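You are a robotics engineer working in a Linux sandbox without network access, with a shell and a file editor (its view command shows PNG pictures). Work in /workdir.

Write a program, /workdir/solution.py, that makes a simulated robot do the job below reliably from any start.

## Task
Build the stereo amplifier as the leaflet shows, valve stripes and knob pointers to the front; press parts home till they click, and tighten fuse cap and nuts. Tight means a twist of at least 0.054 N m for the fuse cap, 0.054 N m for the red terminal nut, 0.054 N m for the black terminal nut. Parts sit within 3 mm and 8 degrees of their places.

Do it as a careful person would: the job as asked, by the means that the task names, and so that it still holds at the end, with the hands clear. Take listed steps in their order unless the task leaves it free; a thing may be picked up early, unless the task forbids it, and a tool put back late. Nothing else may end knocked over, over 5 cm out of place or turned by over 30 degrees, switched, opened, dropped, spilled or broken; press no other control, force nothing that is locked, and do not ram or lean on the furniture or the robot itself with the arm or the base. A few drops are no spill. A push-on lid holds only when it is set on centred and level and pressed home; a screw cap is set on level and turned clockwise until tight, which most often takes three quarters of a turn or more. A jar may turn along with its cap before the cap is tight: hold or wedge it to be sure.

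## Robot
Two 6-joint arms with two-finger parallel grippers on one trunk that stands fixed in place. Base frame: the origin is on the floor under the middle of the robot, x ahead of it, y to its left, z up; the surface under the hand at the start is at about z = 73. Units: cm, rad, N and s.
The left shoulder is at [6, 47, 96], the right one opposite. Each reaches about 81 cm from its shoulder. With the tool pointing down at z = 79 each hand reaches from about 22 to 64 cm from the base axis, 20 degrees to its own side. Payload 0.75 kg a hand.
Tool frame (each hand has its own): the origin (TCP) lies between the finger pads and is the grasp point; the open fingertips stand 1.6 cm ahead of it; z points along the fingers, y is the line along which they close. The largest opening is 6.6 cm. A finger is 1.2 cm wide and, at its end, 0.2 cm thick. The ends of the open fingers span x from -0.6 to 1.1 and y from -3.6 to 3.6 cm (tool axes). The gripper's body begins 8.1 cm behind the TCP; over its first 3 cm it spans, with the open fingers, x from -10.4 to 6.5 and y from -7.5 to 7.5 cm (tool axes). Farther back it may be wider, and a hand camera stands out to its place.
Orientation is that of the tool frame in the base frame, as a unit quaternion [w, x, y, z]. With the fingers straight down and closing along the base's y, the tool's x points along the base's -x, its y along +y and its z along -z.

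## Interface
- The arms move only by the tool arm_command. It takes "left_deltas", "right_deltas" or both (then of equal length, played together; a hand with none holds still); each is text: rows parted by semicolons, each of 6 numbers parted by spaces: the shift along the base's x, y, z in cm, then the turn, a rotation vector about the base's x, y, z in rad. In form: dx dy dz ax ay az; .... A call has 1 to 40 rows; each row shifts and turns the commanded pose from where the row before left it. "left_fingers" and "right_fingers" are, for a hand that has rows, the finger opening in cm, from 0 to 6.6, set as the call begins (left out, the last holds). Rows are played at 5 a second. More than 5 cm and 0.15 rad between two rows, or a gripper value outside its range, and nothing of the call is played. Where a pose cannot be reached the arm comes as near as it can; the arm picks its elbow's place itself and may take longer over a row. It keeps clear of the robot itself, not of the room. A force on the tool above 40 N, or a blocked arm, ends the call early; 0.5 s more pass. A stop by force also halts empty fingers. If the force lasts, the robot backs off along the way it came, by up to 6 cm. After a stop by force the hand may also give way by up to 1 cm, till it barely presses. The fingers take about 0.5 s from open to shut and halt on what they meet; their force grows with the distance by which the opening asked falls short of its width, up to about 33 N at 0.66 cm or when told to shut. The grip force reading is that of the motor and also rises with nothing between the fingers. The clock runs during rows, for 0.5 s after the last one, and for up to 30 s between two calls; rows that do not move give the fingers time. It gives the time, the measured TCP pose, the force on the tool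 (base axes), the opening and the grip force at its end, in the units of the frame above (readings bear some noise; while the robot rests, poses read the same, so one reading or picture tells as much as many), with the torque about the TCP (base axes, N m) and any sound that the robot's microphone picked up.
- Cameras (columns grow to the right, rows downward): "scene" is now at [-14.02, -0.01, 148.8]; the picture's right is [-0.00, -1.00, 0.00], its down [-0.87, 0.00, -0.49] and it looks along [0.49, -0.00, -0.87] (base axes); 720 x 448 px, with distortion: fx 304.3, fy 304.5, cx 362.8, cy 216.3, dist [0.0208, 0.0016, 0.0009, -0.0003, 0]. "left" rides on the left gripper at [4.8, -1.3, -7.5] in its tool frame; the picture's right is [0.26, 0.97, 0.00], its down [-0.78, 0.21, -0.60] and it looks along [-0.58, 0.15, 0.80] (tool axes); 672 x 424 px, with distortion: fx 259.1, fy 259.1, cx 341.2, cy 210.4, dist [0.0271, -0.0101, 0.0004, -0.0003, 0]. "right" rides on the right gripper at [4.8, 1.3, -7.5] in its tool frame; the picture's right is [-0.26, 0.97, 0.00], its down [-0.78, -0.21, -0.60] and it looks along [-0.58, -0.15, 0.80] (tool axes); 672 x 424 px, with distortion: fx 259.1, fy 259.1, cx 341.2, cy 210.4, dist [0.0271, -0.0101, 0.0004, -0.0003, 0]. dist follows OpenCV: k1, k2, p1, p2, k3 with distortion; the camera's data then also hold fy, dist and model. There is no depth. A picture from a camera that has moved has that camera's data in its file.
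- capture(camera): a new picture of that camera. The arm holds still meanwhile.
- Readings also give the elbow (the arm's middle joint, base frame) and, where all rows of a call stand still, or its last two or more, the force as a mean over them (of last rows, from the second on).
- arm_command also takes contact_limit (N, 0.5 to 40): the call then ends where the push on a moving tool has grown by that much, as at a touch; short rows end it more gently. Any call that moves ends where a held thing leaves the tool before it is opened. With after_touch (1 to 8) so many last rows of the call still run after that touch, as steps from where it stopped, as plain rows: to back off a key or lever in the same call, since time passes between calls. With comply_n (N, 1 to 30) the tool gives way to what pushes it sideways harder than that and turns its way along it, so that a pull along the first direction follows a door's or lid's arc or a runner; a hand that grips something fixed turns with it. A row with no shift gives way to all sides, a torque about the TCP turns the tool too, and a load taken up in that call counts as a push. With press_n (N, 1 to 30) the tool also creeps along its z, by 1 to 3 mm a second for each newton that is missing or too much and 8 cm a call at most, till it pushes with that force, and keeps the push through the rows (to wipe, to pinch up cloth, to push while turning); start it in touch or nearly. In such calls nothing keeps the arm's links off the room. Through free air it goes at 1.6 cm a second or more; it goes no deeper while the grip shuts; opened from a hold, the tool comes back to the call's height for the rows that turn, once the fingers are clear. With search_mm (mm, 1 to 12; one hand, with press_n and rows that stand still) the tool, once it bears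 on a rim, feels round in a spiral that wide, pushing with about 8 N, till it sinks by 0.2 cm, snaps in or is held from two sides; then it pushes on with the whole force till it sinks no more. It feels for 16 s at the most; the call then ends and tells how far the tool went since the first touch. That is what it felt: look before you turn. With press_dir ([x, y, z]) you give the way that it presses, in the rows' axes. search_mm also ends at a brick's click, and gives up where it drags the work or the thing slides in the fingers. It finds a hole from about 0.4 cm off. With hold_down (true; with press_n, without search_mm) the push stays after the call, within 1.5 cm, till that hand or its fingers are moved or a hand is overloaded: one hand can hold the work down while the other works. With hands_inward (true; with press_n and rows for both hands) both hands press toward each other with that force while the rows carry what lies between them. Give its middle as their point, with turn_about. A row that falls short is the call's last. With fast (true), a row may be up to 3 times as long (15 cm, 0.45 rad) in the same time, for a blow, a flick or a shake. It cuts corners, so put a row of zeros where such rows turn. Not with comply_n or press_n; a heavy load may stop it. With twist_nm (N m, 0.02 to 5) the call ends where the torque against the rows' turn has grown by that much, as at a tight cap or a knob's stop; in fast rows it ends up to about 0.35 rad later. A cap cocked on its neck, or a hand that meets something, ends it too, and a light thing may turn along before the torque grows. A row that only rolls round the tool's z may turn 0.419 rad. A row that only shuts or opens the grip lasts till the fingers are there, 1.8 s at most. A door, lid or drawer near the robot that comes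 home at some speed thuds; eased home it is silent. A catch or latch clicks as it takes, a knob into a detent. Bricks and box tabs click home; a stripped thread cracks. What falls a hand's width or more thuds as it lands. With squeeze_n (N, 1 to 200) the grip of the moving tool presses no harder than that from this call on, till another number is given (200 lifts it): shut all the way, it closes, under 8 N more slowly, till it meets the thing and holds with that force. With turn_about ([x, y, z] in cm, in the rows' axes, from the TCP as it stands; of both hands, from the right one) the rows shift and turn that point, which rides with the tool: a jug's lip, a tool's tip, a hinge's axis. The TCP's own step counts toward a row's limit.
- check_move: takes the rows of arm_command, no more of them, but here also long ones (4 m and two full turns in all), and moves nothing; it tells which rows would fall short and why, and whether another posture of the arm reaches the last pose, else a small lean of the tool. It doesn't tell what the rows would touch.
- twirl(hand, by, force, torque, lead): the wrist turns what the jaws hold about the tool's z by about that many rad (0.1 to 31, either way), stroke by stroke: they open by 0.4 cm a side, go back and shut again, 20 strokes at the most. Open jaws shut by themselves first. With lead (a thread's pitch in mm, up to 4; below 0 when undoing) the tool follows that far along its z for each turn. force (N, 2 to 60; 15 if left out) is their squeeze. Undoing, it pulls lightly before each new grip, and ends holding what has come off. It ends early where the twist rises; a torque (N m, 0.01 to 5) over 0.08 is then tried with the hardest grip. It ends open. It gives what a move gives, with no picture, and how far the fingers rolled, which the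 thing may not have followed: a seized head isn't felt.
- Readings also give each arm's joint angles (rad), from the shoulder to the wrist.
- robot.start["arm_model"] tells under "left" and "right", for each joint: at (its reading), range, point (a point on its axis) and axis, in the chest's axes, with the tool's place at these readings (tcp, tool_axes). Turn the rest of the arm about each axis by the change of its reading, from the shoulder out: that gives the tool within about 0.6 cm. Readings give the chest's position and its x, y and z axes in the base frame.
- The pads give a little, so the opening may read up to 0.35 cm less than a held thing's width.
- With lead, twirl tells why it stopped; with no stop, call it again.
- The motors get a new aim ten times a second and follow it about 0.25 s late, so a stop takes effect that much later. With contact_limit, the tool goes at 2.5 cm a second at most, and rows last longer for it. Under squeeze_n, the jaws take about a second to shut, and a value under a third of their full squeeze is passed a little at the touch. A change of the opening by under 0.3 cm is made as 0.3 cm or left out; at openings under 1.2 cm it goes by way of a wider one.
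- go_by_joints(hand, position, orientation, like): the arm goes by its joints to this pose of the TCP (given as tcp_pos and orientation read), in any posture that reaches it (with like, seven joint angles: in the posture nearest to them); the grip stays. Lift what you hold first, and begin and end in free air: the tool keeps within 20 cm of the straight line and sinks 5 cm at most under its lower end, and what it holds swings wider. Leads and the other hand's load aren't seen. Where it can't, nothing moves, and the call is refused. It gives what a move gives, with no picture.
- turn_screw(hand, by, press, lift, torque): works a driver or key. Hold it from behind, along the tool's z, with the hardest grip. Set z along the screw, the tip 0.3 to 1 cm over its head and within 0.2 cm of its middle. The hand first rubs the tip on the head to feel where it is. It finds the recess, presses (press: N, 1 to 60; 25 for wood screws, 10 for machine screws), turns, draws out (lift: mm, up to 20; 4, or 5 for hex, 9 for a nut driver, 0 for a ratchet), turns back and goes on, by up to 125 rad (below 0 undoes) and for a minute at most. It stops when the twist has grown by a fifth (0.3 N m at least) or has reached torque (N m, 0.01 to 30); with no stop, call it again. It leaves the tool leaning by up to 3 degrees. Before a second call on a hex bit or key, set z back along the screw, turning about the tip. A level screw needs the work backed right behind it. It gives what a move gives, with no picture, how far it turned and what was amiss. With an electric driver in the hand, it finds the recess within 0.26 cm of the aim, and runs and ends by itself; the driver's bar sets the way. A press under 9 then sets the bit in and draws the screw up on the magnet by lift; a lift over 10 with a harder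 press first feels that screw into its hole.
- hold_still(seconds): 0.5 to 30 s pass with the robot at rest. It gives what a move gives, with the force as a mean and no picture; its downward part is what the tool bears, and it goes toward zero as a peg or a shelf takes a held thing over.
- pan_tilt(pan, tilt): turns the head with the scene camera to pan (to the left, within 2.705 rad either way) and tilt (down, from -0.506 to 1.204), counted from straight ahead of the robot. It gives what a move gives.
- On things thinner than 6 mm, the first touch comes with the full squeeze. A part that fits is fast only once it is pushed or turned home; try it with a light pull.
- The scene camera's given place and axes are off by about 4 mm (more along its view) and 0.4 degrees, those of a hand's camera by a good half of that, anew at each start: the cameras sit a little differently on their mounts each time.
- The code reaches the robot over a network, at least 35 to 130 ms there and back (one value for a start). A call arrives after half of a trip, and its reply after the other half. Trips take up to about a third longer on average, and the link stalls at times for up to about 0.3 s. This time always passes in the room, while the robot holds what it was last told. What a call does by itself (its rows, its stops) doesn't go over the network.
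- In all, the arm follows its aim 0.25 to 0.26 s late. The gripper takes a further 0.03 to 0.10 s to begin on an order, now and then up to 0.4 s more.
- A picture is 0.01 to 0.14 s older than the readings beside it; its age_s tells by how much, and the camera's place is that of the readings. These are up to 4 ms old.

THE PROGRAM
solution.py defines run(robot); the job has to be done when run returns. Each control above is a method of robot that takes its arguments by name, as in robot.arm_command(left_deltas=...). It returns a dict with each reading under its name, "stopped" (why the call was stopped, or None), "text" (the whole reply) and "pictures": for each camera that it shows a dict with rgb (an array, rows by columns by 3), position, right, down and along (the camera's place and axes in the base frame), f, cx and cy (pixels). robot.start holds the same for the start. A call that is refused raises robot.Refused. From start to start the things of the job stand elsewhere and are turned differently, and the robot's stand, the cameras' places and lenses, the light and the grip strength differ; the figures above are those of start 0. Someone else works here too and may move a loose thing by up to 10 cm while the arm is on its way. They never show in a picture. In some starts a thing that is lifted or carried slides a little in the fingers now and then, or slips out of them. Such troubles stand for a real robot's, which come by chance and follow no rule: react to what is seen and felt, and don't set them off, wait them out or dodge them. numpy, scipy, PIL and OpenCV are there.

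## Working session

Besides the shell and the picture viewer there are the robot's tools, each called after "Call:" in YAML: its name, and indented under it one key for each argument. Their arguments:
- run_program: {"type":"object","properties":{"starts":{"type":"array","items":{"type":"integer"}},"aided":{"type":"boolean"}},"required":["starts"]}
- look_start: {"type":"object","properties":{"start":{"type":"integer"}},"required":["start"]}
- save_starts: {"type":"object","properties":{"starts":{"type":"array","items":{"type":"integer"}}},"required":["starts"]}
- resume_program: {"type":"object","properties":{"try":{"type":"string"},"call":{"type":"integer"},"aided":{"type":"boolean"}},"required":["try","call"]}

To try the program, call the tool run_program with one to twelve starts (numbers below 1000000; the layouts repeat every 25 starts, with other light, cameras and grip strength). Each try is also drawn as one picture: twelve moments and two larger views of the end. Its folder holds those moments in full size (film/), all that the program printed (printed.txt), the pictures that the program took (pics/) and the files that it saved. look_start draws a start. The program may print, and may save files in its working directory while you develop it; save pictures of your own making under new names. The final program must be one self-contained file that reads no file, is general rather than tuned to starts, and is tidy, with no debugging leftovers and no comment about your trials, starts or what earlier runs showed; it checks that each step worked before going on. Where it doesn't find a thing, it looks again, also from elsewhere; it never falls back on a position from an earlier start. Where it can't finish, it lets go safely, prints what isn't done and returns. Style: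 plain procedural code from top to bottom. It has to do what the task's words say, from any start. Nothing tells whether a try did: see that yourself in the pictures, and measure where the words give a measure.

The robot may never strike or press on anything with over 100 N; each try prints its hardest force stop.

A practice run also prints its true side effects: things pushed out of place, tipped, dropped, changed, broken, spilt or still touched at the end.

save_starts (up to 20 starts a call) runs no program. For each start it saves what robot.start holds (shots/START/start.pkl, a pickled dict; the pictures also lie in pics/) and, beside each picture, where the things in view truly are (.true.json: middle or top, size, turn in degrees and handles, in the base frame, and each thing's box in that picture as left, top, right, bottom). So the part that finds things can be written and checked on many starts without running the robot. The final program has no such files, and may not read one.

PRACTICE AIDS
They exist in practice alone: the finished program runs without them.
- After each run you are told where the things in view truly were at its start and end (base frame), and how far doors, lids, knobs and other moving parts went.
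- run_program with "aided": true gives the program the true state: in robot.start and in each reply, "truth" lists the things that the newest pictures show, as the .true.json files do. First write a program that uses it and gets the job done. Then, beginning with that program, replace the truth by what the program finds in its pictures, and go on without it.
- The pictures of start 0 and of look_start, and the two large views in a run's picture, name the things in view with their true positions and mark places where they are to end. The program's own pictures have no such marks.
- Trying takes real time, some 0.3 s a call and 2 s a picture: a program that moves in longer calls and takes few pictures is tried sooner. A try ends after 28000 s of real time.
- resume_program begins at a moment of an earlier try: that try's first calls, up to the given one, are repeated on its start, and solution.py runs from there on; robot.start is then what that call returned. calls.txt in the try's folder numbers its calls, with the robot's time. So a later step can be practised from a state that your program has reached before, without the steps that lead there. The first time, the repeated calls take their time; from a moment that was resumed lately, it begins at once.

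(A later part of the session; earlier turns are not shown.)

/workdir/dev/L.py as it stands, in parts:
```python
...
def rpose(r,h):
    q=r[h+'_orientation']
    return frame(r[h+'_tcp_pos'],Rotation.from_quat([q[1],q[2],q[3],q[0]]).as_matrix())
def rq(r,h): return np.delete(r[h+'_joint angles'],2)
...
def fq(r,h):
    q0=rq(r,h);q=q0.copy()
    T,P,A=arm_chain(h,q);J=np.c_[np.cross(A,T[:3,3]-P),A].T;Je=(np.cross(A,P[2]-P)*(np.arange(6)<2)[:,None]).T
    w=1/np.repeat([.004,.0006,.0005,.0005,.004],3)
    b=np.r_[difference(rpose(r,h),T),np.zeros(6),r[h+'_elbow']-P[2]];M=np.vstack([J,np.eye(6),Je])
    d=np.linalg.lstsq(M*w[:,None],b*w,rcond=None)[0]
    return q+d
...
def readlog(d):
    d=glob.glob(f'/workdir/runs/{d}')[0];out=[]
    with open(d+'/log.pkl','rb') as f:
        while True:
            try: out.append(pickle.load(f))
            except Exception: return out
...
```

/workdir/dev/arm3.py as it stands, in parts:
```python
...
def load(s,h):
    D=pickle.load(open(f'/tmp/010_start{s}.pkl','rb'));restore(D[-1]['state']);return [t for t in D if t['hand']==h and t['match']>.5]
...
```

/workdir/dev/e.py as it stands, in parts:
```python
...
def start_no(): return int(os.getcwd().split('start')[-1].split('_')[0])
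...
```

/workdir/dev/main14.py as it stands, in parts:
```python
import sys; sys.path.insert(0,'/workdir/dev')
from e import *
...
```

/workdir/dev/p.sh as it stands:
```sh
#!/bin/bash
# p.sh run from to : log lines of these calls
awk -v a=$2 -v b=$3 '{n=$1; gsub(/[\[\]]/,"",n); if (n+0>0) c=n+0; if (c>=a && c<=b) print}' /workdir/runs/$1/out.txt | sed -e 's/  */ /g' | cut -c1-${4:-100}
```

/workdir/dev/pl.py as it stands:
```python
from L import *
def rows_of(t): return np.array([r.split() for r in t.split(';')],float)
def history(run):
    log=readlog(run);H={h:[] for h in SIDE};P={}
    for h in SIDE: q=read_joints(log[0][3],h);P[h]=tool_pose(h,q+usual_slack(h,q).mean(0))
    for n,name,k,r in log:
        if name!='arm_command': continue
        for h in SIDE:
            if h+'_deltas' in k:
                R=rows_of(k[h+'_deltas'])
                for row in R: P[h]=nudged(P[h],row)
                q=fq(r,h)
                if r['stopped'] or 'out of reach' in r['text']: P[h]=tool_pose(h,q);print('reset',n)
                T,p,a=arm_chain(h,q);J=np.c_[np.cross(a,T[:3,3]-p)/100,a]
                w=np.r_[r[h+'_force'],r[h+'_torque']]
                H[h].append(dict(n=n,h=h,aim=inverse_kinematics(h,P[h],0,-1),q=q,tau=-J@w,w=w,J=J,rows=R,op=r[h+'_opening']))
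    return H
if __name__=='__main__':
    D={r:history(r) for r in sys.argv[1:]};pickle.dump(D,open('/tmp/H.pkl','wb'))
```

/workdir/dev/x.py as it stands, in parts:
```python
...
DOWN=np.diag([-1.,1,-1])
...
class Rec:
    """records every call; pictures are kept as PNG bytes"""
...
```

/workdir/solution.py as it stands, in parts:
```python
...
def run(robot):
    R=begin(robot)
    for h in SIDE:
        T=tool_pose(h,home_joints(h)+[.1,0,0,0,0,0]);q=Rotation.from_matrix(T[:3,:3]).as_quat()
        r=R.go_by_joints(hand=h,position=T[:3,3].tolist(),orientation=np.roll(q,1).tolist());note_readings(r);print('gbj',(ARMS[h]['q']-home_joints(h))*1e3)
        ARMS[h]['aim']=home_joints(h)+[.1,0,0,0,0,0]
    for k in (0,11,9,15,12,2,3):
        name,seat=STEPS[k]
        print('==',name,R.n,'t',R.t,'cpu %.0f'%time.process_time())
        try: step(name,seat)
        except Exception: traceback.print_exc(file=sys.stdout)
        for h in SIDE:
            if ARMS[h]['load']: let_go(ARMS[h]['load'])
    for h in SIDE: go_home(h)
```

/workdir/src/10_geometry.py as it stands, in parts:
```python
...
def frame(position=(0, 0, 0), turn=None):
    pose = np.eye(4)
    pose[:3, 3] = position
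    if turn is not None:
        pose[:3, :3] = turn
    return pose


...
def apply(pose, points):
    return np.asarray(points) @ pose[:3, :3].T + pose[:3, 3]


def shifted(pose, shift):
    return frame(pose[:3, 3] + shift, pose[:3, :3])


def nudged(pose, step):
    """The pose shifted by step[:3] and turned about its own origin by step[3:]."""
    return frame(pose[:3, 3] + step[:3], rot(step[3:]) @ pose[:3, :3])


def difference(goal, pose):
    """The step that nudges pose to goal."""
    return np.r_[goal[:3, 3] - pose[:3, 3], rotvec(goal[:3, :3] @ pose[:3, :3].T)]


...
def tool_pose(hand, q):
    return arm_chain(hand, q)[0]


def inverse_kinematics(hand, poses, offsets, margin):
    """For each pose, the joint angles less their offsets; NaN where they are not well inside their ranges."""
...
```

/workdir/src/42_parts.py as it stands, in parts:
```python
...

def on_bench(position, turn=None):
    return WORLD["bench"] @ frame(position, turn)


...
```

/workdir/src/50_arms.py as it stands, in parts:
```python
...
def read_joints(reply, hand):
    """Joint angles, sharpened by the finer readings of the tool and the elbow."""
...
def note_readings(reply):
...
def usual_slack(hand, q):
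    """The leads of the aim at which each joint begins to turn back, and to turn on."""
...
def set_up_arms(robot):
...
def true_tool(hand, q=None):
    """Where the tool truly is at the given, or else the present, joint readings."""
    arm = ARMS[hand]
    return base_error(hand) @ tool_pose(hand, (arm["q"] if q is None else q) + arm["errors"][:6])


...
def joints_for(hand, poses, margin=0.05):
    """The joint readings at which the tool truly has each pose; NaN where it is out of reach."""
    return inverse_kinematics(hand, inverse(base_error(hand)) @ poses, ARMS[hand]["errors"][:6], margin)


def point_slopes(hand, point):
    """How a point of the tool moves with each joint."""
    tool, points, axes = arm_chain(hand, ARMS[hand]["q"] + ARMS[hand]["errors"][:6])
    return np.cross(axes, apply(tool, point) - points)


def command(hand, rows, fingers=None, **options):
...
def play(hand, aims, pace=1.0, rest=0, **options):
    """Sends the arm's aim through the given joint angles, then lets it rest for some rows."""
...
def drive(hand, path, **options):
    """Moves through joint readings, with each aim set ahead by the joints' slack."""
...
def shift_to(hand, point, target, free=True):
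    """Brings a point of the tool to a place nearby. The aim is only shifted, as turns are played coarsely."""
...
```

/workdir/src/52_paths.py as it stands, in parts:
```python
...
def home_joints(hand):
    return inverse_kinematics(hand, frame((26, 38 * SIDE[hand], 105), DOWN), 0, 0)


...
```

```bash
cd /workdir && dev/p.sh 016_start2 95 130 200; echo; dev/p.sh 016_start2 150 176 200; echo;  dev/p.sh 016_start2 264 700 200 | head -30; echo; dev/p.sh 016_start1 96 125 200;  dev/p.sh 016_start8 386 430 200
```

```text
 150 sink [-0.0 -0.3 0.5] [-0.2 -0.3 -0.0] -4 F [3 -2 2]
 151 sink [0.2 -0.6 0.0] [-0.3 -0.4 0.0] 2 F [2 -1 10]
 152 sink [0.5 -1.0 -0.0] [0.0 -0.3 -0.1] 8 F [-9 15 11]
 153 push [0.8 -1.4 -0.4] [-0.1 -0.4 -0.2] 3 F [2 -3 14]
 154 push [0.9 -1.6 -0.5] [-0.3 -0.5 -0.2] 0 F [3 -4 5]
 160 inspect [158, 160] [0.40 0.51] d [-0.6 0.6 0.8] [-0 0 0] [0.55 28.29]
 plan right 60 True 2.6
 pick failed
 171 inspect [169, 171] [0.47 0.51] d [-0.3 0.9 0.6] [0 -0 1] [0.55 21.81]
 plan right 60 True 2.6
 pick failed
== output valve 175 t 368.7 cpu 20

 297 inspect [266] [0.68] d [2.4 1.0 0.6] [1 -1 1] [0.56 0.41]
 327 inspect [266] [0.68] d [0.1 -0.3 0.0] [-0 -0 -1] [0.57 0.76]
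 357 inspect [266] [0.68] d [0.0 0.1 -0.0] [0 0 -0] [0.57 0.47]
 387 inspect [266] [0.68] d [0.0 0.0 0.0] [0 -0 0] [0.57 0.45]
 plan right -15 True 1.3
 pick failed
 424 inspect [398, 424] [0.73 0.77] d [-0.3 0.2 -0.3] [0 1 1] [0.64 9.89]
 454 inspect [398, 424] [0.73 0.77] d [-0.0 0.0 0.0] [0 0 0] [0.63 10.42]
 484 inspect [398, 424] [0.73 0.77] d [-0.0 -0.0 0.0] [-0 -0 -0] [0.63 9.78]
 514 inspect [398, 424] [0.73 0.77] d [0.0 0.0 -0.0] [0 -0 0] [0.63 10.43]
 plan right -15 True 1.3
 pick failed
 555 inspect [525] [0.73] d [-0.3 0.2 0.2] [1 1 -62] [0.59 1.78]
 585 inspect [525] [0.73] d [-0.3 0.0 0.0] [0 0 1] [0.60 1.63]
 615 inspect [525] [0.73] d [0.3 -0.1 -0.1] [-0 -0 -3] [0.59 1.51]
 645 inspect [525] [0.73] d [-0.3 0.1 0.1] [0 0 2] [0.60 2.06]
 plan right 25 True 1.3
 pick failed
== pilot lamp jewel 648 t 1385.2 cpu 44
== red terminal nut 648 t 1385.2 cpu 44
 686 inspect [656] [0.68] d [0.0 0.0 0.0] [-0 0 0] [0.00 3.31]

 101 inspect [99, 101] [0.76 0.68] d [0.1 0.1 0.2] [-0 -0 -1] [0.63 7.33]
 110 inspect [99, 101, 110] [0.76 0.68 0.76] d [0.0 -0.0 -0.0] [-0 0 0] [0.65 25.94]
 plan right -35 True 2.5
 113 before [113] [0.65] d [-0.1 0.1 -0.1] [0 0 -0] [0.56]
 120 grip [-0.04 -0.07 -0.02] 1.91
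 122 held [122] [0.68] d [2.0 3.9 -0.1] [7 -4 0] [0.67]
 PUT FAILED
 123 push [117.9 -309.7 -17.5] [1.9 -5.3 11.8] 0 F [-10 -2 0]
 clicked False TRUE [7.3 -29.5 -1.9] yaw -120.0 tilt 0 z [-4.7 0.9]
== smoothing capacitor 126 t 274.7 cpu 16
 386 screw left 0.00 20
 393 stroke 0.04 -5.20 [0.49 -0.21 0.99] 1.66 [8.30 -6.80 -3.30]
 [401] ['stopped in row 3 (left hand): the held thing left the tool; the commanded pose is now the measured one']
 401 stroke -0.01 -0.30 [0.42 -0.43 1.25] 0.00 [0.20 -0.20 -0.30]
 [407] ['stopped in row 6 (left hand): the held thing left the tool; the commanded pose is now the measured one']
 407 stroke -0.05 -0.79 [0.27 -0.21 0.71] 0.00 [-4.60 3.50 -1.60]
 [413] ['stopped in row 4 (left hand): the held thing left the tool; the commanded pose is now the measured one']
 413 stroke -0.03 -0.47 [0.47 -0.38 1.25] 0.00 [0.30 0.00 0.30]
 420 stroke 0.06 -0.79 [-0.03 0.00 0.05] 0.43 [-12.20 9.00 -2.20]
 screwed 4
 TRUE [3.2 12.7 0.8] yaw -105.0 tilt 90 z [-0.4 2.0]
```

```bash
cd /workdir/dev && cat > /tmp/a.py <<'E'
import sys; sys.path.insert(0,'/workdir/dev')
from pl import *
for run in ('016_start2','016_start8','016_start3'):
  log=readlog(run);P={};last={}
  print(run)
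  for h in SIDE: q=read_joints(log[0][3],h);P[h]=tool_pose(h,q+usual_slack(h,q).mean(0));last[h]=[]
  def flush(h,why):
    if len(last[h])>3: print('  ',h,why,len(last[h]),np.round(np.median(last[h],0)*np.repeat([10,1e3],3),1))
    last[h]=[]
  for n,name,k,r in log:
    if name=='go_by_joints':
        h=k['hand'];flush(h,n);q=k['orientation'];P[h]=frame(k['position'],Rotation.from_quat(np.roll(q,-1)).as_matrix())
    if name!='arm_command': continue
    for h in SIDE:
        if h+'_deltas' in k:
            for row in rows_of(k[h+'_deltas']): P[h]=nudged(P[h],row)
            q=fq(r,h)
            if r['stopped'] or 'out of reach' in r['text'] or 'press_n' in k: flush(h,n);P[h]=tool_pose(h,q)
            else: last[h].append(difference(P[h],tool_pose(h,q+usual_slack(h,q).mean(0))))
  for h in SIDE: flush(h,'end')
E
python3 /tmp/a.py
```

```text
016_start2
   left 64 17 [-0.7  0.5 -1.7  5.2  1.5 -0.5]
   right 65 18 [-0.6 -1.2 -2.2 -1.6  5.3 -1.3]
   right 87 12 [ -1.2  -1.5 -10.1  -6.6  16.6  -1.3]
   left 231 47 [  0.6  -0.7 -12.8   8.4   7.3   1.7]
   left end 12 [ -3.5   4.  -22.2  20.9   9.1   3.4]
   right end 519 [ -6.7  -3.9 -37.9 -10.7  33.4  -8.3]
016_start8
   left 63 17 [-1.   1.2 -1.5  7.8  3.7  1.8]
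   right 64 17 [-0.6 -1.  -6.2  0.1  7.2 -0.8]
   right 90 15 [-1.5 -1.4 -8.7 -7.5 12.  -1.8]
   right 132 25 [ -4.   -3.7 -26.1 -26.   22.8   0.9]
   right 185 24 [ -0.2  -2.3  -2.7 -12.9   6.3   1. ]
   left 227 40 [  0.6  -3.3 -16.9  10.6   7.    1.8]
   left 238 6 [ -4.2  -7.8  -4.7  -7.7   4.  -13.2]
   left 248 5 [ -3.1  -3.2  18.3 -22.3 -18.4  -9.4]
   right 290 24 [ -6.7  -3.8 -27.9  -4.4  30.9 -13.2]
   left 378 30 [-2.8 -0.9 -0.1  6.5 10.7 -0.4]
   left 401 18 [ -3.7   3.   -3.3 -10.1   6.4  -0.3]
   left 407 5 [ -4.5   3.6 -14.    7.7  29.4   2.2]
   left 413 5 [ -3.7   2.1  -4.5 -15.3  14.6  -0.1]
   left end 11 [-2.6  2.5 -4.8  3.9 12.8 -0.5]
   right end 56 [  0.6  -0.3  -0.7 -21.5   9.1 -10.2]
016_start3
   left 62 16 [-1.3  0.7 -2.6 -2.7  2.8  0.4]
   right 63 17 [-0.2  0.2  1.7 -0.1 -3.9 -0.3]
   right 86 13 [-0.1 -0.5 -7.5 -5.6  6.2 -2.1]
   right 126 23 [ -2.4  -5.8 -27.1 -35.6  10.3  -1.3]
   left 168 23 [ -0.6  -0.6 -11.6   7.1  12.1   7.9]
   left 178 5 [ -7.2  -7.1 -12.4   7.3  16.3   0.9]
   right 230 35 [-2.7  2.4 -5.7 -5.6 13.7 -1.8]
   left 293 24 [ -4.7   6.4 -24.3  25.5  16.8  -0.9]
   left end 7 [  0.2   3.1   0.8   1.8 -12.    2.4]
   right end 34 [ 1.9 -1.2  0.1 -9.4 -6.6 -1.9]
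```

```bash
cd /workdir/dev && cat > hist.py <<'E'
"""hist.py run hand lo hi: believed aim less the measured pose (with the usual sag), per call"""
from pl import *
run,H,lo,hi=sys.argv[1:];log=readlog(run);P={}
for h in SIDE: q=read_joints(log[0][3],h);P[h]=tool_pose(h,q+usual_slack(h,q).mean(0))
for n,name,k,r in log:
    if name=='go_by_joints':
        h=k['hand'];q=k['orientation'];P[h]=frame(k['position'],Rotation.from_quat(np.roll(q,-1)).as_matrix())
    if name!='arm_command': continue
    for h in SIDE:
        if h+'_deltas' in k:
            R=rows_of(k[h+'_deltas'])
            for row in R: P[h]=nudged(P[h],row)
            q=fq(r,h)
            if h==H and int(lo)<=n<=int(hi): print(n,len(R),*np.round(R.sum(0)[:3],1),'|',*np.round(difference(P[h],tool_pose(h,q+usual_slack(h,q).mean(0)))*np.repeat([10,1e3],3)).astype(int),'| z',r[h+'_tcp_pos'][2],'F',r[h+'_force'][2],*[x[-7:] for x in k if 'deltas' not in x],r['stopped'] or '')
            if r['stopped'] or 'out of reach' in r['text'] or 'press_n' in k: P[h]=tool_pose(h,q)
E
python3 hist.py 016_start2 right 66 100; python3 hist.py 016_start3 right 124 136
```

```text
66 13 31.3 -2.3 -25.3 | 1 -1 -9 -6 8 -4 | z 79.16 F 2.3 fingers 
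68 24 0.8 3.9 0.9 | -1 -1 -8 9 17 0 | z 79.88 F 2.4 fingers 
70 22 -1.3 -1.0 -0.7 | -6 -1 -12 -6 26 1 | z 79.68 F 2.8 fingers 
72 2 -0.1 0.0 -0.4 | -6 -2 -13 -7 27 1 | z 79.37 F 3.6 
73 3 -0.0 -0.0 -0.7 | -5 -2 -11 -6 24 -2 | z 78.48 F 3.7 
74 2 0.6 0.1 0.1 | -1 -2 -8 -1 18 -1 | z 78.34 F 0.9 
75 4 0.0 0.0 0.0 | -1 -2 -9 -8 13 -1 | z 78.34 F 1.7 ueeze_n fingers 
76 8 0.4 0.4 6.1 | 4 2 13 9 -22 0 | z 82.2 F -5.3 
78 16 -14.4 35.5 2.9 | -1 1 -11 -10 12 8 | z 86.99 F -0.5 
82 3 -0.0 -0.5 -1.1 | -2 -4 -16 -22 21 -5 | z 86.43 F 2.6 
85 2 -0.0 0.6 0.0 | -1 0 -10 -13 14 -4 | z 85.81 F -1.4 
86 2 0.2 -0.2 -0.4 | 0 -2 -12 -15 16 -4 | z 85.72 F 3.0 
87 5 0.0 0.0 0.0 | 4 -13 9 -21 21 0 | z 83.52 F -3.0 press_n ess_dir arch_mm stopped in row 5 (right hand): it sank and bears again, or is held from two sides; the commanded pose is now the measured one
88 3 0.0 0.0 0.0 | -4 -5 -20 -31 23 0 | z 83.52 F -1.3 
91 5 0.5 -1.1 0.3 | 4 -13 -15 -29 6 -12 | z 83.36 F -2.2 
92 4 -0.4 1.3 1.5 | -2 -1 -8 -10 8 0 | z 84.19 F -4.7 
93 3 0.0 0.0 0.0 | -2 -1 -8 -9 10 0 | z 84.19 F -3.7 fingers 
94 4 0.4 0.3 4.0 | -3 -2 -8 -12 8 2 | z 88.12 F -5.1 
96 14 10.8 -24.5 -7.4 | -10 -8 -38 -35 54 -19 | z 84.28 F 2.7 fingers 
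97 3 -0.1 0.2 0.0 | -10 -6 -38 -36 54 -12 | z 84.22 F 2.8 fingers 
98 3 0.0 0.0 0.0 | -10 -6 -38 -36 54 -12 | z 84.22 F 2.7 fingers 
99 8 -0.8 0.1 1.1 | -9 -5 -35 -22 46 -16 | z 85.23 F 3.7 fingers 
100 3 -0.0 -0.1 -0.0 | -9 -6 -35 -27 51 -20 | z 85.22 F 2.3 fingers 
124 4 -0.2 -0.3 -1.8 | -2 -7 -35 -55 13 0 | z 85.88 F 2.9 
125 2 -0.0 0.1 -0.3 | -2 -6 -33 -49 10 0 | z 85.39 F 3.1 
126 5 0.0 0.0 0.0 | -1 -1 -27 -93 29 9 | z 84.76 F 6.6 press_n ess_dir arch_mm 
127 3 0.0 0.0 0.0 | -3 -5 -24 -36 19 1 | z 84.76 F 6.9 
130 5 -0.1 -0.1 -1.5 | -5 -10 -40 -66 28 4 | z 84.76 F 11.7 
131 3 -0.2 -0.3 -1.0 | -6 -13 -47 -76 37 2 | z 84.45 F 15.5 
132 8 0.6 1.3 4.6 | 0 0 -1 5 1 1 | z 84.46 F -2.8 
133 3 0.0 0.0 0.0 | 0 1 0 7 6 0 | z 84.44 F 0.7 fingers 
134 6 0.1 -0.0 5.4 | 1 5 27 42 -18 -2 | z 87.1 F -4.1 
136 17 -9.9 -53.8 13.1 | -4 0 8 -1 -29 -5 | z 104.18 F 1.8 
```

```bash
cd /workdir && cp solution.py dev/main16.py
cat > solution.py <<'E'
import sys; sys.path.insert(0,'/workdir/dev')
from e import *
def run(robot):
    sys.stdout=open('out.txt','w',1);R=Rec(robot);set_up_arms(R);h='left';a=ARMS[h]
    drive('right',[home_joints('right')])
    q=np.array([.764,.45,1.011,.231,1.137,2.3]);T=tool_pose(h,q)
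    note_readings(R.go_by_joints(hand=h,position=T[:3,3].tolist(),orientation=np.roll(Rotation.from_matrix(T[:3,:3]).as_quat(),1).tolist()));a['aim']=q
    def step(j,d,mode):
        q0=fq(R.last,h);aim=a['aim'].copy();aim[j]+=d*1e-3;T=tool_pose(h,aim)
        rows=[difference(T,tool_pose(h,a['aim']))];a['aim']=aim
        if mode==1: rows+=[np.r_[0,0,.05,0,0,0],np.r_[0,0,-.05,0,0,0]]*4
        if mode==2: rows+=[np.r_[0,0,0,T[:3,2]*.03],np.r_[0,0,0,-T[:3,2]*.03]]
        o=(fq(command(h,rows+[STILL]*2),h)-q0)*1e3;return '%.1f'%o[j]+'(%.0f)'%np.abs(np.delete(o,[j,5])).max()
    for mode in (0,1,2):
      for j,big in ((4,25),(2,40)):
        for s in (1,-1):
          print(mode,j,*[step(j,s*d,mode) for d in [big]+[2]*14])
E
```

```text
(no output)
```

Call:
run_program:
  starts: [5]
  aided: true

```text
start 5: the program ran to its end; ended at 335 s after 182 calls; force stops 0; side effects: none; picture: runs/017_start5/film.png
truly, at the start (base frame, cm): cartridge fuse middle [45.7, -25.5, 75.6], turned -90.0 degrees; output valve middle [45.7, 49.0, 78.9], turned -115.0 degrees; rectifier valve middle [45.7, 34.0, 79.4], turned -70.0 degrees; output valve middle [45.7, 41.5, 78.9], turned -55.0 degrees; small driver valve middle [45.7, -13.0, 77.3], turned -75.0 degrees; valve shield middle [40.9, -24.3, 75.4], turned 48.0 degrees; smoothing capacitor middle [36.7, 39.0, 76.9], turned -90.0 degrees; output transformer middle [23.4, 23.9, 76.6], turned 4.0 degrees; pointer knob middle [27.7, 43.5, 75.0], turned -50.0 degrees; small driver valve middle [45.7, -19.5, 77.3], turned -120.0 degrees; valve shield middle [40.3, -12.5, 75.4], turned -31.0 degrees; smoothing capacitor middle [36.7, 32.5, 76.9], turned -90.0 degrees; output transformer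 middle [32.1, -36.7, 76.1], turned -90.0 degrees; pointer knob middle [27.7, 35.5, 75.0], turned -145.0 degrees; red terminal nut middle [24.4, -6.5, 74.8], turned 143.0 degrees; black terminal nut middle [42.2, -39.6, 73.8], turned 51.0 degrees
truly, at the end (base frame, cm): cartridge fuse middle [45.7, -25.5, 75.6], turned -90.0 degrees; output valve middle [45.7, 49.0, 78.9], turned -115.0 degrees; rectifier valve middle [45.7, 34.0, 79.4], turned -70.0 degrees; output valve middle [45.7, 41.5, 78.9], turned -55.0 degrees; small driver valve middle [45.7, -13.0, 77.3], turned -75.0 degrees; valve shield middle [40.9, -24.3, 75.4], turned 48.0 degrees; smoothing capacitor middle [36.7, 39.0, 76.9], turned -90.0 degrees; output transformer middle [23.4, 23.9, 76.6], turned 4.0 degrees; pointer knob middle [27.7, 43.5, 75.0], turned -50.0 degrees; small driver valve middle [45.7, -19.5, 77.3], turned -120.0 degrees; valve shield middle [40.3, -12.5, 75.4], turned -31.0 degrees; smoothing capacitor middle [36.7, 32.5, 76.9], turned -90.0 degrees; output transformer middle [32.1, -36.7, 76.1], turned -90.0 degrees; pointer knob middle [27.7, 35.5, 75.0], turned -145.0 degrees; red terminal nut middle [24.4, -6.5, 74.8], turned 143.0 degrees; black terminal nut middle [42.2, -39.6, 73.8], turned 51.0 degrees
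```

```bash
cd /workdir && cat runs/017_start5/out.txt
```

```text
0 4 16.3(0) 0.0(0) -0.2(0) 4.0(1) 0.0(0) 0.0(0) 10.8(9) 0.0(0) 0.0(0) 6.9(0) 0.0(0) 0.0(0) 0.6(0) 5.7(1) 0.1(0)
0 4 -11.9(1) -3.4(4) 0.0(0) -10.8(2) 0.3(0) 0.0(0) -5.7(1) -0.3(1) 0.0(0) -5.4(0) 0.0(0) 0.0(0) -14.6(5) -0.0(0) 0.3(0)
0 2 37.0(4) -0.1(1) 3.9(5) 4.8(3) -0.1(9) -0.2(0) -0.0(1) 1.4(3) 7.2(6) 0.0(4) 0.0(0) 0.6(0) 0.0(0) 6.8(2) 0.0(0)
0 2 -9.3(6) -9.1(1) -4.6(1) -10.5(9) -5.1(3) -0.6(6) -1.4(2) -3.9(2) -5.6(4) -8.4(5) 0.2(2) 0.0(0) -1.3(4) 0.2(0) -2.6(0)
1 4 17.6(3) 0.1(1) 0.0(0) 11.4(1) 0.5(1) 0.1(0) -0.8(1) 4.2(1) 0.0(0) -0.2(0) 11.2(1) -1.2(0) -3.9(3) 8.8(2) -1.9(0)
1 4 -14.4(2) -1.0(3) -9.8(3) -0.3(1) 1.7(1) -2.2(0) 0.5(1) -3.8(2) -1.3(1) 2.1(2) -15.1(6) 0.0(1) 0.3(2) 0.5(1) -0.8(3)
1 2 32.1(5) 9.1(1) 5.3(1) 1.3(4) -0.3(4) -0.1(1) 0.0(1) 8.2(4) -0.9(8) 1.5(4) 4.1(3) 3.8(2) 0.5(6) -0.3(1) 8.2(5)
1 2 -47.4(7) 0.0(0) -1.3(1) -2.5(3) 0.4(10) -5.4(7) -1.2(1) 0.0(0) -11.0(3) 0.0(0) -0.1(2) -2.1(2) -0.1(3) -0.6(3) -0.7(8)
2 4 21.6(5) 0.7(0) 10.1(1) 0.5(1) -1.1(1) -4.3(8) 4.0(3) 2.2(1) -3.8(2) 10.6(2) 5.4(8) 1.6(4) -0.1(1) 2.6(1) 0.3(1)
2 4 -16.9(2) -4.6(2) -0.3(2) -5.8(3) -3.5(1) -0.2(1) 0.1(1) -3.6(1) -2.2(0) 1.2(1) -3.2(2) -6.5(1) 1.9(0) -0.9(1) -1.6(5)
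2 2 33.9(3) 2.2(4) 4.9(3) 11.7(8) 0.6(5) 2.2(4) -0.6(7) 0.3(3) 0.4(2) 1.0(2) 1.4(5) -0.2(4) 0.2(2) 1.1(2) -0.2(3)
2 2 -33.2(2) -0.5(3) -4.5(3) 3.0(6) 0.3(2) 0.1(4) -0.2(3) -7.1(7) 0.1(3) -0.1(1) -1.3(2) -3.8(1) -1.3(1) -7.4(1) 2.3(1)
```

```bash
cd /workdir && cat > solution.py <<'E'
import sys; sys.path.insert(0,'/workdir/dev')
from e import *
def nudge(hand,shift):
    arm=ARMS[hand];aim=inverse_kinematics(hand,shifted(tool_pose(hand,arm['aim']),shift),0,-.15)
    command(hand,[np.r_[shift,0,0,0],STILL]);arm['aim']=aim
def run(robot):
    sys.stdout=open('out.txt','w',1);R=Rec(robot);set_up_arms(R);h='left';a=ARMS[h];rng=np.random.default_rng(start_no())
    drive('right',[home_joints('right')]);out=[]
    for trial in range(40):
        if trial%5==0:
          while 1:
            T=frame((rng.uniform(32,55),rng.uniform(-5,25),95),rot(rng.uniform(0,6.3)*Z)@rot(rng.choice([0,.3,.6,1])*Y)@DOWN)
            q=joints_for(h,shifted(T,4*Z),.2)
            if not np.isnan(q[0]): break
          point=FINGERTIP+T[:3,:3].T@-Z*rng.uniform(1,5);G=apply(T,point)
        mode=trial%5
        drive(h,[joints_for(h,shifted(T,rng.normal(size=3)*(1,1,0)+3*Z))])
        drive(h,[joints_for(h,shifted(T,2*Z)),joints_for(h,shifted(T,1.2*Z))],pace=.4,rest=2)
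        tr=[];last=None
        for i in range(22):
            tip=apply(true_tool(h),point);miss=(G-tip)*(1,1,0);height=tip[2]-G[2];e=np.linalg.norm(miss);tr.append(np.r_[tip-G])
            if height<-.2: break
            ok=e<.06+.2*max(height,0) or height<0
            if mode==0: nudge(h,.7*miss+.05*np.tanh(miss/.08)-.15*Z)
            elif mode==1: nudge(h,.7*miss+.05*np.tanh(miss/.08)-(.2 if ok else 0)*Z)
            elif mode==2: shift_to(h,point,G+(height-(.2 if ok else .05))*Z)
            else:
                S=point_slopes(h,point);W=np.array([0,1,0,3,3,0] if mode==3 else [1,1,0,1,3,0.]);dq=W*(S@np.linalg.solve(S.T*W@S,.7*miss+.03*np.tanh(miss/.08)-(.15 if ok else .03)*Z))
                if i==0: dq[2]-=a['heading'][2]*.005
                play(h,[a['aim']+dq],rest=1)
        tr=np.array(tr);out.append((mode,tr,T));pickle.dump(out,open('tr.pkl','wb'))
E
cat > dev/tr.py <<'E'
from L import *
D=[x for f in glob.glob(f'/workdir/runs/{sys.argv[1]}_*/tr.pkl') for x in pickle.load(open(f,'rb'))]
for m in sorted({x[0] for x in D}):
    E=[];N=[]
    for mode,tr,T in D:
        if mode!=m: continue
        k=np.argmax(tr[:,2]<0) if (tr[:,2]<0).any() else len(tr)-1;E.append(np.linalg.norm(tr[k-1:k+1,:2].mean(0))*10);N.append(len(tr))
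    print(m,len(E),'calls %.1f'%np.mean(N),np.sort(E).round(1))
print('first',np.percentile([np.linalg.norm(x[1][0,:2])*10 for x in D],[10,50,90]),np.percentile([x[1][0,2]*10 for x in D],[0,10,50,90]))
E
```

```text
(no output)
```

Call:
run_program:
  starts: [5,1,2]
  aided: true

```text
start 5: the program ran to its end; ended at 482 s after 425 calls; force stops 0; side effects: none; picture: runs/018_start5/film.png
truly, at the start (base frame, cm): cartridge fuse middle [45.7, -25.5, 75.6], turned -90.0 degrees; output valve middle [45.7, 49.0, 78.9], turned -115.0 degrees; rectifier valve middle [45.7, 34.0, 79.4], turned -70.0 degrees; output valve middle [45.7, 41.5, 78.9], turned -55.0 degrees; small driver valve middle [45.7, -13.0, 77.3], turned -75.0 degrees; valve shield middle [40.9, -24.3, 75.4], turned 48.0 degrees; smoothing capacitor middle [36.7, 39.0, 76.9], turned -90.0 degrees; output transformer middle [23.4, 23.9, 76.6], turned 4.0 degrees; pointer knob middle [27.7, 43.5, 75.0], turned -50.0 degrees; small driver valve middle [45.7, -19.5, 77.3], turned -120.0 degrees; valve shield middle [40.3, -12.5, 75.4], turned -31.0 degrees; smoothing capacitor middle [36.7, 32.5, 76.9], turned -90.0 degrees; output transformer middle [32.1, -36.7, 76.1], turned -90.0 degrees; pointer knob middle [27.7, 35.5, 75.0], turned -145.0 degrees; red terminal nut middle [24.4, -6.5, 74.8], turned 143.0 degrees; black terminal nut middle [42.2, -39.6, 73.8], turned 51.0 degrees
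truly, at the end (base frame, cm): cartridge fuse middle [45.7, -25.5, 75.6], turned -90.0 degrees; output valve middle [45.7, 49.0, 78.9], turned -115.0 degrees; rectifier valve middle [45.7, 34.0, 79.4], turned -70.0 degrees; output valve middle [45.7, 41.5, 78.9], turned -55.0 degrees; small driver valve middle [45.7, -13.0, 77.3], turned -75.0 degrees; valve shield middle [40.9, -24.3, 75.4], turned 48.0 degrees; smoothing capacitor middle [36.7, 39.0, 76.9], turned -90.0 degrees; output transformer middle [23.4, 23.9, 76.6], turned 4.0 degrees; pointer knob middle [27.7, 43.5, 75.0], turned -50.0 degrees; small driver valve middle [45.7, -19.5, 77.3], turned -120.0 degrees; valve shield middle [40.3, -12.5, 75.4], turned -31.0 degrees; smoothing capacitor middle [36.7, 32.5, 76.9], turned -90.0 degrees; output transformer middle [32.1, -36.7, 76.1], turned -90.0 degrees; pointer knob middle [27.7, 35.5, 75.0], turned -145.0 degrees; red terminal nut middle [24.4, -6.5, 74.8], turned 143.0 degrees; black terminal nut middle [42.2, -39.6, 73.8], turned 51.0 degrees

start 1: the program ran to its end; ended at 474 s after 401 calls; force stops 0; side effects: none; picture: runs/018_start1/film.png
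truly, at the start (base frame, cm): cartridge fuse middle [60.7, -35.5, 75.6], turned -90.0 degrees; output valve middle [60.7, 39.0, 78.9], turned -115.0 degrees; rectifier valve middle [60.7, 24.0, 79.4], turned -70.0 degrees; output valve middle [60.7, 31.5, 78.9], turned -55.0 degrees; small driver valve middle [60.7, -23.0, 77.3], turned -75.0 degrees; valve shield middle [55.8, -20.6, 75.4], turned 36.0 degrees; smoothing capacitor middle [48.6, 31.2, 75.5], turned 59.0 degrees; output transformer middle [48.1, 45.2, 76.4], turned 90.0 degrees; pointer knob middle [42.7, 33.5, 75.0], turned -50.0 degrees; small driver valve middle [60.7, -29.5, 77.3], turned -120.0 degrees; valve shield middle [39.8, -17.7, 75.4], turned -9.0 degrees; smoothing capacitor middle [39.2, 17.3, 75.5], turned 66.0 degrees; output transformer middle [56.4, -44.6, 76.5], turned -90.0 degrees; pointer knob middle [42.7, 25.5, 75.0], turned -145.0 degrees; red terminal nut middle [44.8, -27.8, 74.8], turned -135.0 degrees; black terminal nut middle [39.2, -45.8, 73.8], turned -110.0 degrees
truly, at the end (base frame, cm): cartridge fuse middle [60.7, -35.5, 75.6], turned -90.0 degrees; output valve middle [60.7, 39.0, 78.9], turned -115.0 degrees; rectifier valve middle [60.7, 24.0, 79.4], turned -70.0 degrees; output valve middle [60.7, 31.5, 78.9], turned -55.0 degrees; small driver valve middle [60.7, -23.0, 77.3], turned -75.0 degrees; valve shield middle [55.8, -20.6, 75.4], turned 36.0 degrees; smoothing capacitor middle [48.6, 31.2, 75.5], turned 59.0 degrees; output transformer middle [48.1, 45.2, 76.4], turned 90.0 degrees; pointer knob middle [42.7, 33.5, 75.0], turned -50.0 degrees; small driver valve middle [60.7, -29.5, 77.3], turned -120.0 degrees; valve shield middle [39.8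, -17.7, 75.4], turned -9.0 degrees; smoothing capacitor middle [39.2, 17.3, 75.5], turned 66.0 degrees; output transformer middle [56.4, -44.6, 76.5], turned -90.0 degrees; pointer knob middle [42.7, 25.5, 75.0], turned -145.0 degrees; red terminal nut middle [44.8, -27.8, 74.8], turned -135.0 degrees; black terminal nut middle [39.2, -45.8, 73.8], turned -110.0 degrees

start 2: the program ran to its end; ended at 414 s after 377 calls; force stops 0; side effects: none; picture: runs/018_start2/film.png
truly, at the start (base frame, cm): cartridge fuse middle [55.7, -35.5, 75.6], turned -90.0 degrees; output valve middle [55.7, 39.0, 78.9], turned -115.0 degrees; rectifier valve middle [55.7, 24.0, 79.4], turned -70.0 degrees; output valve middle [55.7, 31.5, 78.9], turned -55.0 degrees; small driver valve middle [55.7, -23.0, 77.3], turned -75.0 degrees; valve shield middle [49.7, -20.2, 75.4], turned 151.0 degrees; smoothing capacitor middle [49.4, 27.3, 75.5], turned -45.0 degrees; output transformer middle [41.4, 42.3, 76.6], turned 82.0 degrees; pointer knob middle [37.7, 33.5, 75.0], turned -50.0 degrees; small driver valve middle [55.7, -29.5, 77.3], turned -120.0 degrees; valve shield middle [36.2, -9.3, 75.4], turned -112.0 degrees; smoothing capacitor middle [49.1, 20.2, 75.5], turned 14.0 degrees; output transformer middle [31.9, -35.2, 76.6], turned 134.0 degrees; pointer knob middle [38.2, 23.7, 75.0], turned 149.0 degrees; red terminal nut middle [37.7, -27.1, 74.8], turned -33.0 degrees; black terminal nut middle [65.4, -37.8, 73.8], turned 100.0 degrees
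truly, at the end (base frame, cm): cartridge fuse middle [55.7, -35.5, 75.6], turned -90.0 degrees; output valve middle [55.7, 39.0, 78.9], turned -115.0 degrees; rectifier valve middle [55.7, 24.0, 79.4], turned -70.0 degrees; output valve middle [55.7, 31.5, 78.9], turned -55.0 degrees; small driver valve middle [55.7, -23.0, 77.3], turned -75.0 degrees; valve shield middle [49.7, -20.2, 75.4], turned 151.0 degrees; smoothing capacitor middle [49.4, 27.3, 75.5], turned -45.0 degrees; output transformer middle [41.4, 42.3, 76.6], turned 82.0 degrees; pointer knob middle [37.7, 33.5, 75.0], turned -50.0 degrees; small driver valve middle [55.7, -29.5, 77.3], turned -120.0 degrees; valve shield middle [36.2, -9.3, 75.4], turned -112.0 degrees; smoothing capacitor middle [49.1, 20.2, 75.5], turned 14.0 degrees; output transformer middle [31.9, -35.2, 76.6], turned 134.0 degrees; pointer knob middle [38.2, 23.7, 75.0], turned 149.0 degrees; red terminal nut middle [37.7, -27.1, 74.8], turned -33.0 degrees; black terminal nut middle [65.4, -37.8, 73.8], turned 100.0 degrees
```

```bash
cd /workdir/dev && python3 tr.py 018
```

```text
0 24 calls 8.7 [0.1 0.1 0.2 0.3 0.4 0.4 0.4 0.4 0.4 0.5 0.5 0.5 0.5 0.6 0.6 0.6 0.6 0.8 0.8 0.9 0.9 0.9 0.9 1. ]
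1 24 calls 7.9 [0.  0.1 0.2 0.2 0.2 0.4 0.4 0.4 0.4 0.4 0.5 0.5 0.5 0.5 0.6 0.6 0.6 0.7 0.7 0.7 0.8 1.  1.1 1.4]
2 24 calls 7.9 [0.1 0.1 0.1 0.1 0.2 0.2 0.2 0.2 0.2 0.2 0.3 0.3 0.3 0.4 0.4 0.4 0.4 0.5 0.5 0.5 0.6 0.6 0.6 0.9]
3 24 calls 10.3 [0.2 0.2 0.3 0.3 0.4 0.4 0.4 0.5 0.5 0.5 0.6 0.6 0.6 0.6 0.7 0.7 0.8 0.8 0.8 0.9 0.9 0.9 0.9 0.9]
4 24 calls 10.2 [0.  0.2 0.3 0.3 0.3 0.3 0.4 0.4 0.4 0.5 0.5 0.5 0.6 0.6 0.7 0.7 0.7 0.8 0.9 0.9 1.  1.  1.  1.2]
first [0.666 1.239 2.249] [ 1.715  6.542  9.011 10.523]
```

```bash
cd /workdir
for s in 5 12 19; do awk '/^== /{p=($2=="small")} p' runs/014_start$s/out.txt | grep -E "==|sink|hover|clicked|plan" | sed -e 's/  */ /g' -e 's/ *[0-9]* \(hover\|sink\) \(\[[^]]*\]\) \(\[[^]]*\]\).* \(-*[0-9]*\)\]$/\1\2\4/' -e 's/sink//' | awk '/^==|hover/{printf "\n"} {printf "%s;", $0}' | cut -c1-260; done
```

```text
== small driver valve 785 t 1241.2 cpu 47; plan right -35 True 2.7;
hover[-0.0 -0.4 8.7]-1;[0.9 1.0 7.4]1;[0.9 1.0 7.4]-0;[0.9 1.2 7.3]4;
hover[0.3 -0.3 8.5]0;[1.0 1.4 9.3]2;[1.2 2.1 8.3]4;[0.6 1.5 7.8]2;[1.0 2.0 8.0]3;
hover[-0.1 -0.2 8.2]-1;[0.4 0.4 7.1]2;[0.4 0.5 7.1]4;[1.1 2.0 7.3]6;[0.9 -1.0 10.4]-2;[0.1 -0.2 7.9]-0;[0.3 1.2 8.3]0;[0.6 1.9 7.0]5;[0.6 1.9 7.0]4;[0.8 1.9 6.9]6; clicked False TRUE [-2.4 5.5 3.5] yaw -91.0 tilt 4 z [0.6 6.4];
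== small driver valve 855 t 1337.2 cpu 52; plan right -15 True 1.2;
hover[1.4 1.7 12.7]-1;[0.6 0.4 10.4]0;[0.4 0.5 10.4]0;[0.7 0.9 10.5]2;
hover[-0.2 -0.5 8.3]-0;[0.4 0.3 6.9]3;[0.5 0.9 6.4]6;[0.8 1.1 6.2]9;
hover[-0.1 0.3 8.9]2;[0.3 1.1 9.1]3;[0.4 1.0 6.0]11;[0.4 0.9 6.1]11;[0.5 1.0 6.1]10;[-1.2 -1.7 9.0]-2;[-0.2 -1.6 7.6]2;[0.4 0.1 6.4]4;[0.5 0.3 6.0]5;[0.8 1.1 5.7]9; clicked False TRUE [-2.5 -5.3 3.5] yaw -90.0 tilt 1 z [0.7 6.3];

== small driver valve 878 t 1395.1 cpu 47; plan right -35 True 2.7;
hover[0.2 -0.3 8.4]-1;[1.4 1.1 9.6]1;[2.1 2.0 7.2]4;[2.5 2.4 7.1]8;[2.4 2.3 7.1]7;
hover[0.0 0.2 7.8]2;[0.3 0.6 7.8]2;[1.0 0.9 6.8]3;[1.9 2.0 6.9]8;[1.8 1.9 6.9]8;
hover[-0.3 0.2 8.7]0;[-0.1 0.6 8.6]0;[0.8 1.5 8.6]1;[-1.6 -1.9 14.2]-2;[-1.4 -2.5 8.7]-0;[-0.6 -1.4 8.0]2;[0.8 0.5 6.1]6;[0.8 0.7 6.1]6;[0.9 0.7 5.9]8; clicked False TRUE [-2.6 5.4 3.9] yaw -92.0 tilt 1 z [1.1 6.7];
== small driver valve 951 t 1492.1 cpu 52; plan right -25 True 1.5;
hover[0.0 0.1 8.4]1;[0.4 1.2 7.2]4;[0.4 0.9 7.0]3;[0.5 0.4 6.2]7;
hover[0.1 0.1 8.5]1;[0.7 0.0 6.2]5;[0.9 0.1 5.8]4;[1.2 0.7 5.6]11;
hover[0.1 0.2 8.7]0;[0.3 0.3 7.4]4;[0.5 0.4 7.1]4;[1.2 1.1 6.7]7;[-0.8 -1.8 13.8]-1;[0.2 -1.4 10.8]-1;[0.2 1.2 9.8]0;[0.3 1.0 9.8]-1;[0.4 0.8 9.7]-2; clicked False TRUE [-2.8 -5.2 3.9] yaw -90.0 tilt 2 z [1.1 6.7];

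== small driver valve 843 t 1242.2 cpu 53; plan right -35 True 1.9;
hover[0.1 -0.3 8.3]-0;[1.3 0.8 7.6]1;[1.4 0.7 6.6]7;[1.1 0.8 6.0]7;[1.1 0.9 6.0]5;
hover[-0.2 -0.2 8.2]1;[0.6 0.8 6.1]6;[0.5 0.8 6.2]3;[0.9 1.4 6.4]7;
hover[-0.2 -0.5 7.9]-1;[0.3 0.7 6.7]2;[0.2 0.8 6.6]3;[0.5 2.5 7.9]2;[0.3 1.3 25.2]-3;[3.2 3.7 25.7]0; clicked False TRUE [-13.6 2.9 -4.1] yaw -9.0 tilt 90 z [-5.6 -2.7];
== small driver valve 909 t 1338.5 cpu 59; plan right -15 True 0.9;
hover[-0.1 -0.2 7.9]-0;[0.6 0.7 6.7]2;[0.7 0.9 6.4]4;[0.6 0.8 6.1]5;
hover[0.1 0.1 7.2]0;[0.4 0.4 5.9]8;[0.4 0.4 5.9]5;[0.7 0.9 6.0]6;
hover[0.0 -0.4 8.4]1;[1.0 0.8 7.1]4;[0.9 0.8 5.9]5;[1.0 0.9 5.7]7;[1.3 1.1 5.7]11;[1.5 0.5 21.4]-1;[3.1 5.2 20.8]1; clicked False TRUE [-2.6 -4.9 3.9] yaw -90.0 tilt 1 z [1.1 6.7];
```

```bash
cd /workdir && cat > dev/att.py <<'E'
"""per insertion attempt: sideways error near the rim, and the height reached"""
import sys,re,glob,numpy as np
from L import KINDS
out={}
for f in sorted(glob.glob(f'/workdir/runs/{sys.argv[1]}_*/out.txt')):
    name=None;cur=None;last=False
    for l in open(f):
        if l.startswith('=='): name=re.match(r'== (\D+) ',l)[1];out.setdefault(name,[]).append([f.split('start')[1].split('/')[0]+':'])
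        if ' plan ' in l: last='True' in l
        m=re.match(r' +\d+ (hover|sink) \[([^]]*)\]',l)
        if m and last:
            if m[1]=='hover': cur=[];out[name][-1].append(cur)
            if cur is not None: cur.append(np.array(m[2].split(),float))
        elif 'PUT' in l or 'push' in l: cur=None
for name,runs in out.items():
    r=KINDS[name]['rise']*10;s=''
    for run in runs:
        if len(run)>1: s+=' | '+run[0]
        for a in run[1:]:
            a=np.array(a);k=np.argmin(np.abs(a[:,2]-r));s+=' (%.1f,%.1f)%.0f'%(*a[k,:2],a[-1,2])
    print(name,r,s)
E
cd dev && python3 att.py 014
```

```text
cartridge fuse 16.5  | 12: (0.1,-0.5)-1 | 19: (-1.3,-0.7)-1 | 5: (0.7,1.1)16 (0.8,1.6)13 (0.8,2.3)16
fuse cap 7.0  | 12: (-0.3,-0.9)3 | 5: (-0.2,0.3)3
pilot lamp jewel 6.3 
red terminal nut 10.5  | 12: (2.0,-1.9)12 (-0.2,-0.2)6 | 19: (2.2,-1.2)5 | 5: (0.3,0.1)5
black terminal nut 10.5  | 12: (0.5,-0.4)10 (0.1,-0.8)6 | 5: (0.1,0.5)6
pointer knob 14.0  | 12: (0.2,-0.1)13 (-0.9,1.0)13 (0.9,-1.2)14 | 12: (0.7,-0.2)2 | 19: (-0.7,-0.4)9 (0.3,0.8)2 | 19: (0.7,0.3)12 (0.1,0.1)2 | 5: (-0.6,-0.4)2 | 5: (0.2,0.8)2
output transformer 10.5  | 12: (0.2,0.4)10 (0.2,0.8)11 (-0.1,-0.0)3 | 19: (0.1,-0.2)11 (-1.0,-0.1)12 (-0.2,-0.3)9 | 19: (-0.0,0.1)10 (-0.4,1.1)3
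smoothing capacitor 11.5  | 12: (-0.4,0.2)9 (-1.6,-0.2)10 (0.2,-0.2)10 | 19: (1.0,0.4)7 | 19: (1.2,-0.1)9 (-1.0,1.5)13 (1.4,-2.0)11 | 5: (-1.5,0.3)8 (-1.0,0.6)10 (0.4,-0.3)10 | 5: (1.0,-0.9)9 (-2.4,0.9)0
small driver valve 6.5  | 12: (2.5,2.4)7 (1.0,0.9)7 (-0.1,0.6)9 | 12: (0.5,0.4)6 (0.7,0.0)6 (1.2,1.1)7 | 19: (1.4,0.7)6 (0.9,1.4)6 (0.2,0.8)8 | 19: (0.7,0.9)6 (0.7,0.9)6 (1.0,0.8)6 | 5: (0.9,1.2)7 (0.6,1.5)8 (0.4,0.4)7 | 5: (0.6,0.4)10 (0.5,0.9)6 (0.4,0.9)6
valve shield 59.0  | 12: (0.2,-0.3)2 | 12: (0.1,-0.5)3 | 19: (0.0,0.1)15 (-0.1,0.3)9 (0.6,-0.1)2 | 19: (-0.3,-0.7)18 (0.1,0.2)10 (0.1,0.1)2 | 5: (1.3,0.6)1
output valve 13.5  | 12: (-0.1,-0.2)3 | 12: (-1.0,0.7)14 (0.2,-0.4)2 | 19: (-0.2,-0.2)12 (-0.1,-0.1)11 (-1.4,0.4)2 | 19: (-0.9,0.3)2 | 5: (1.9,-3.3)15 (1.6,-0.9)14 (0.7,-0.4)13 | 5: (4.3,-3.3)14 (0.8,-0.5)2
rectifier valve 13.5  | 12: (0.3,-0.0)3 | 19: (-0.1,0.6)20 (-0.9,1.2)1 | 5: (0.6,-0.6)1
```

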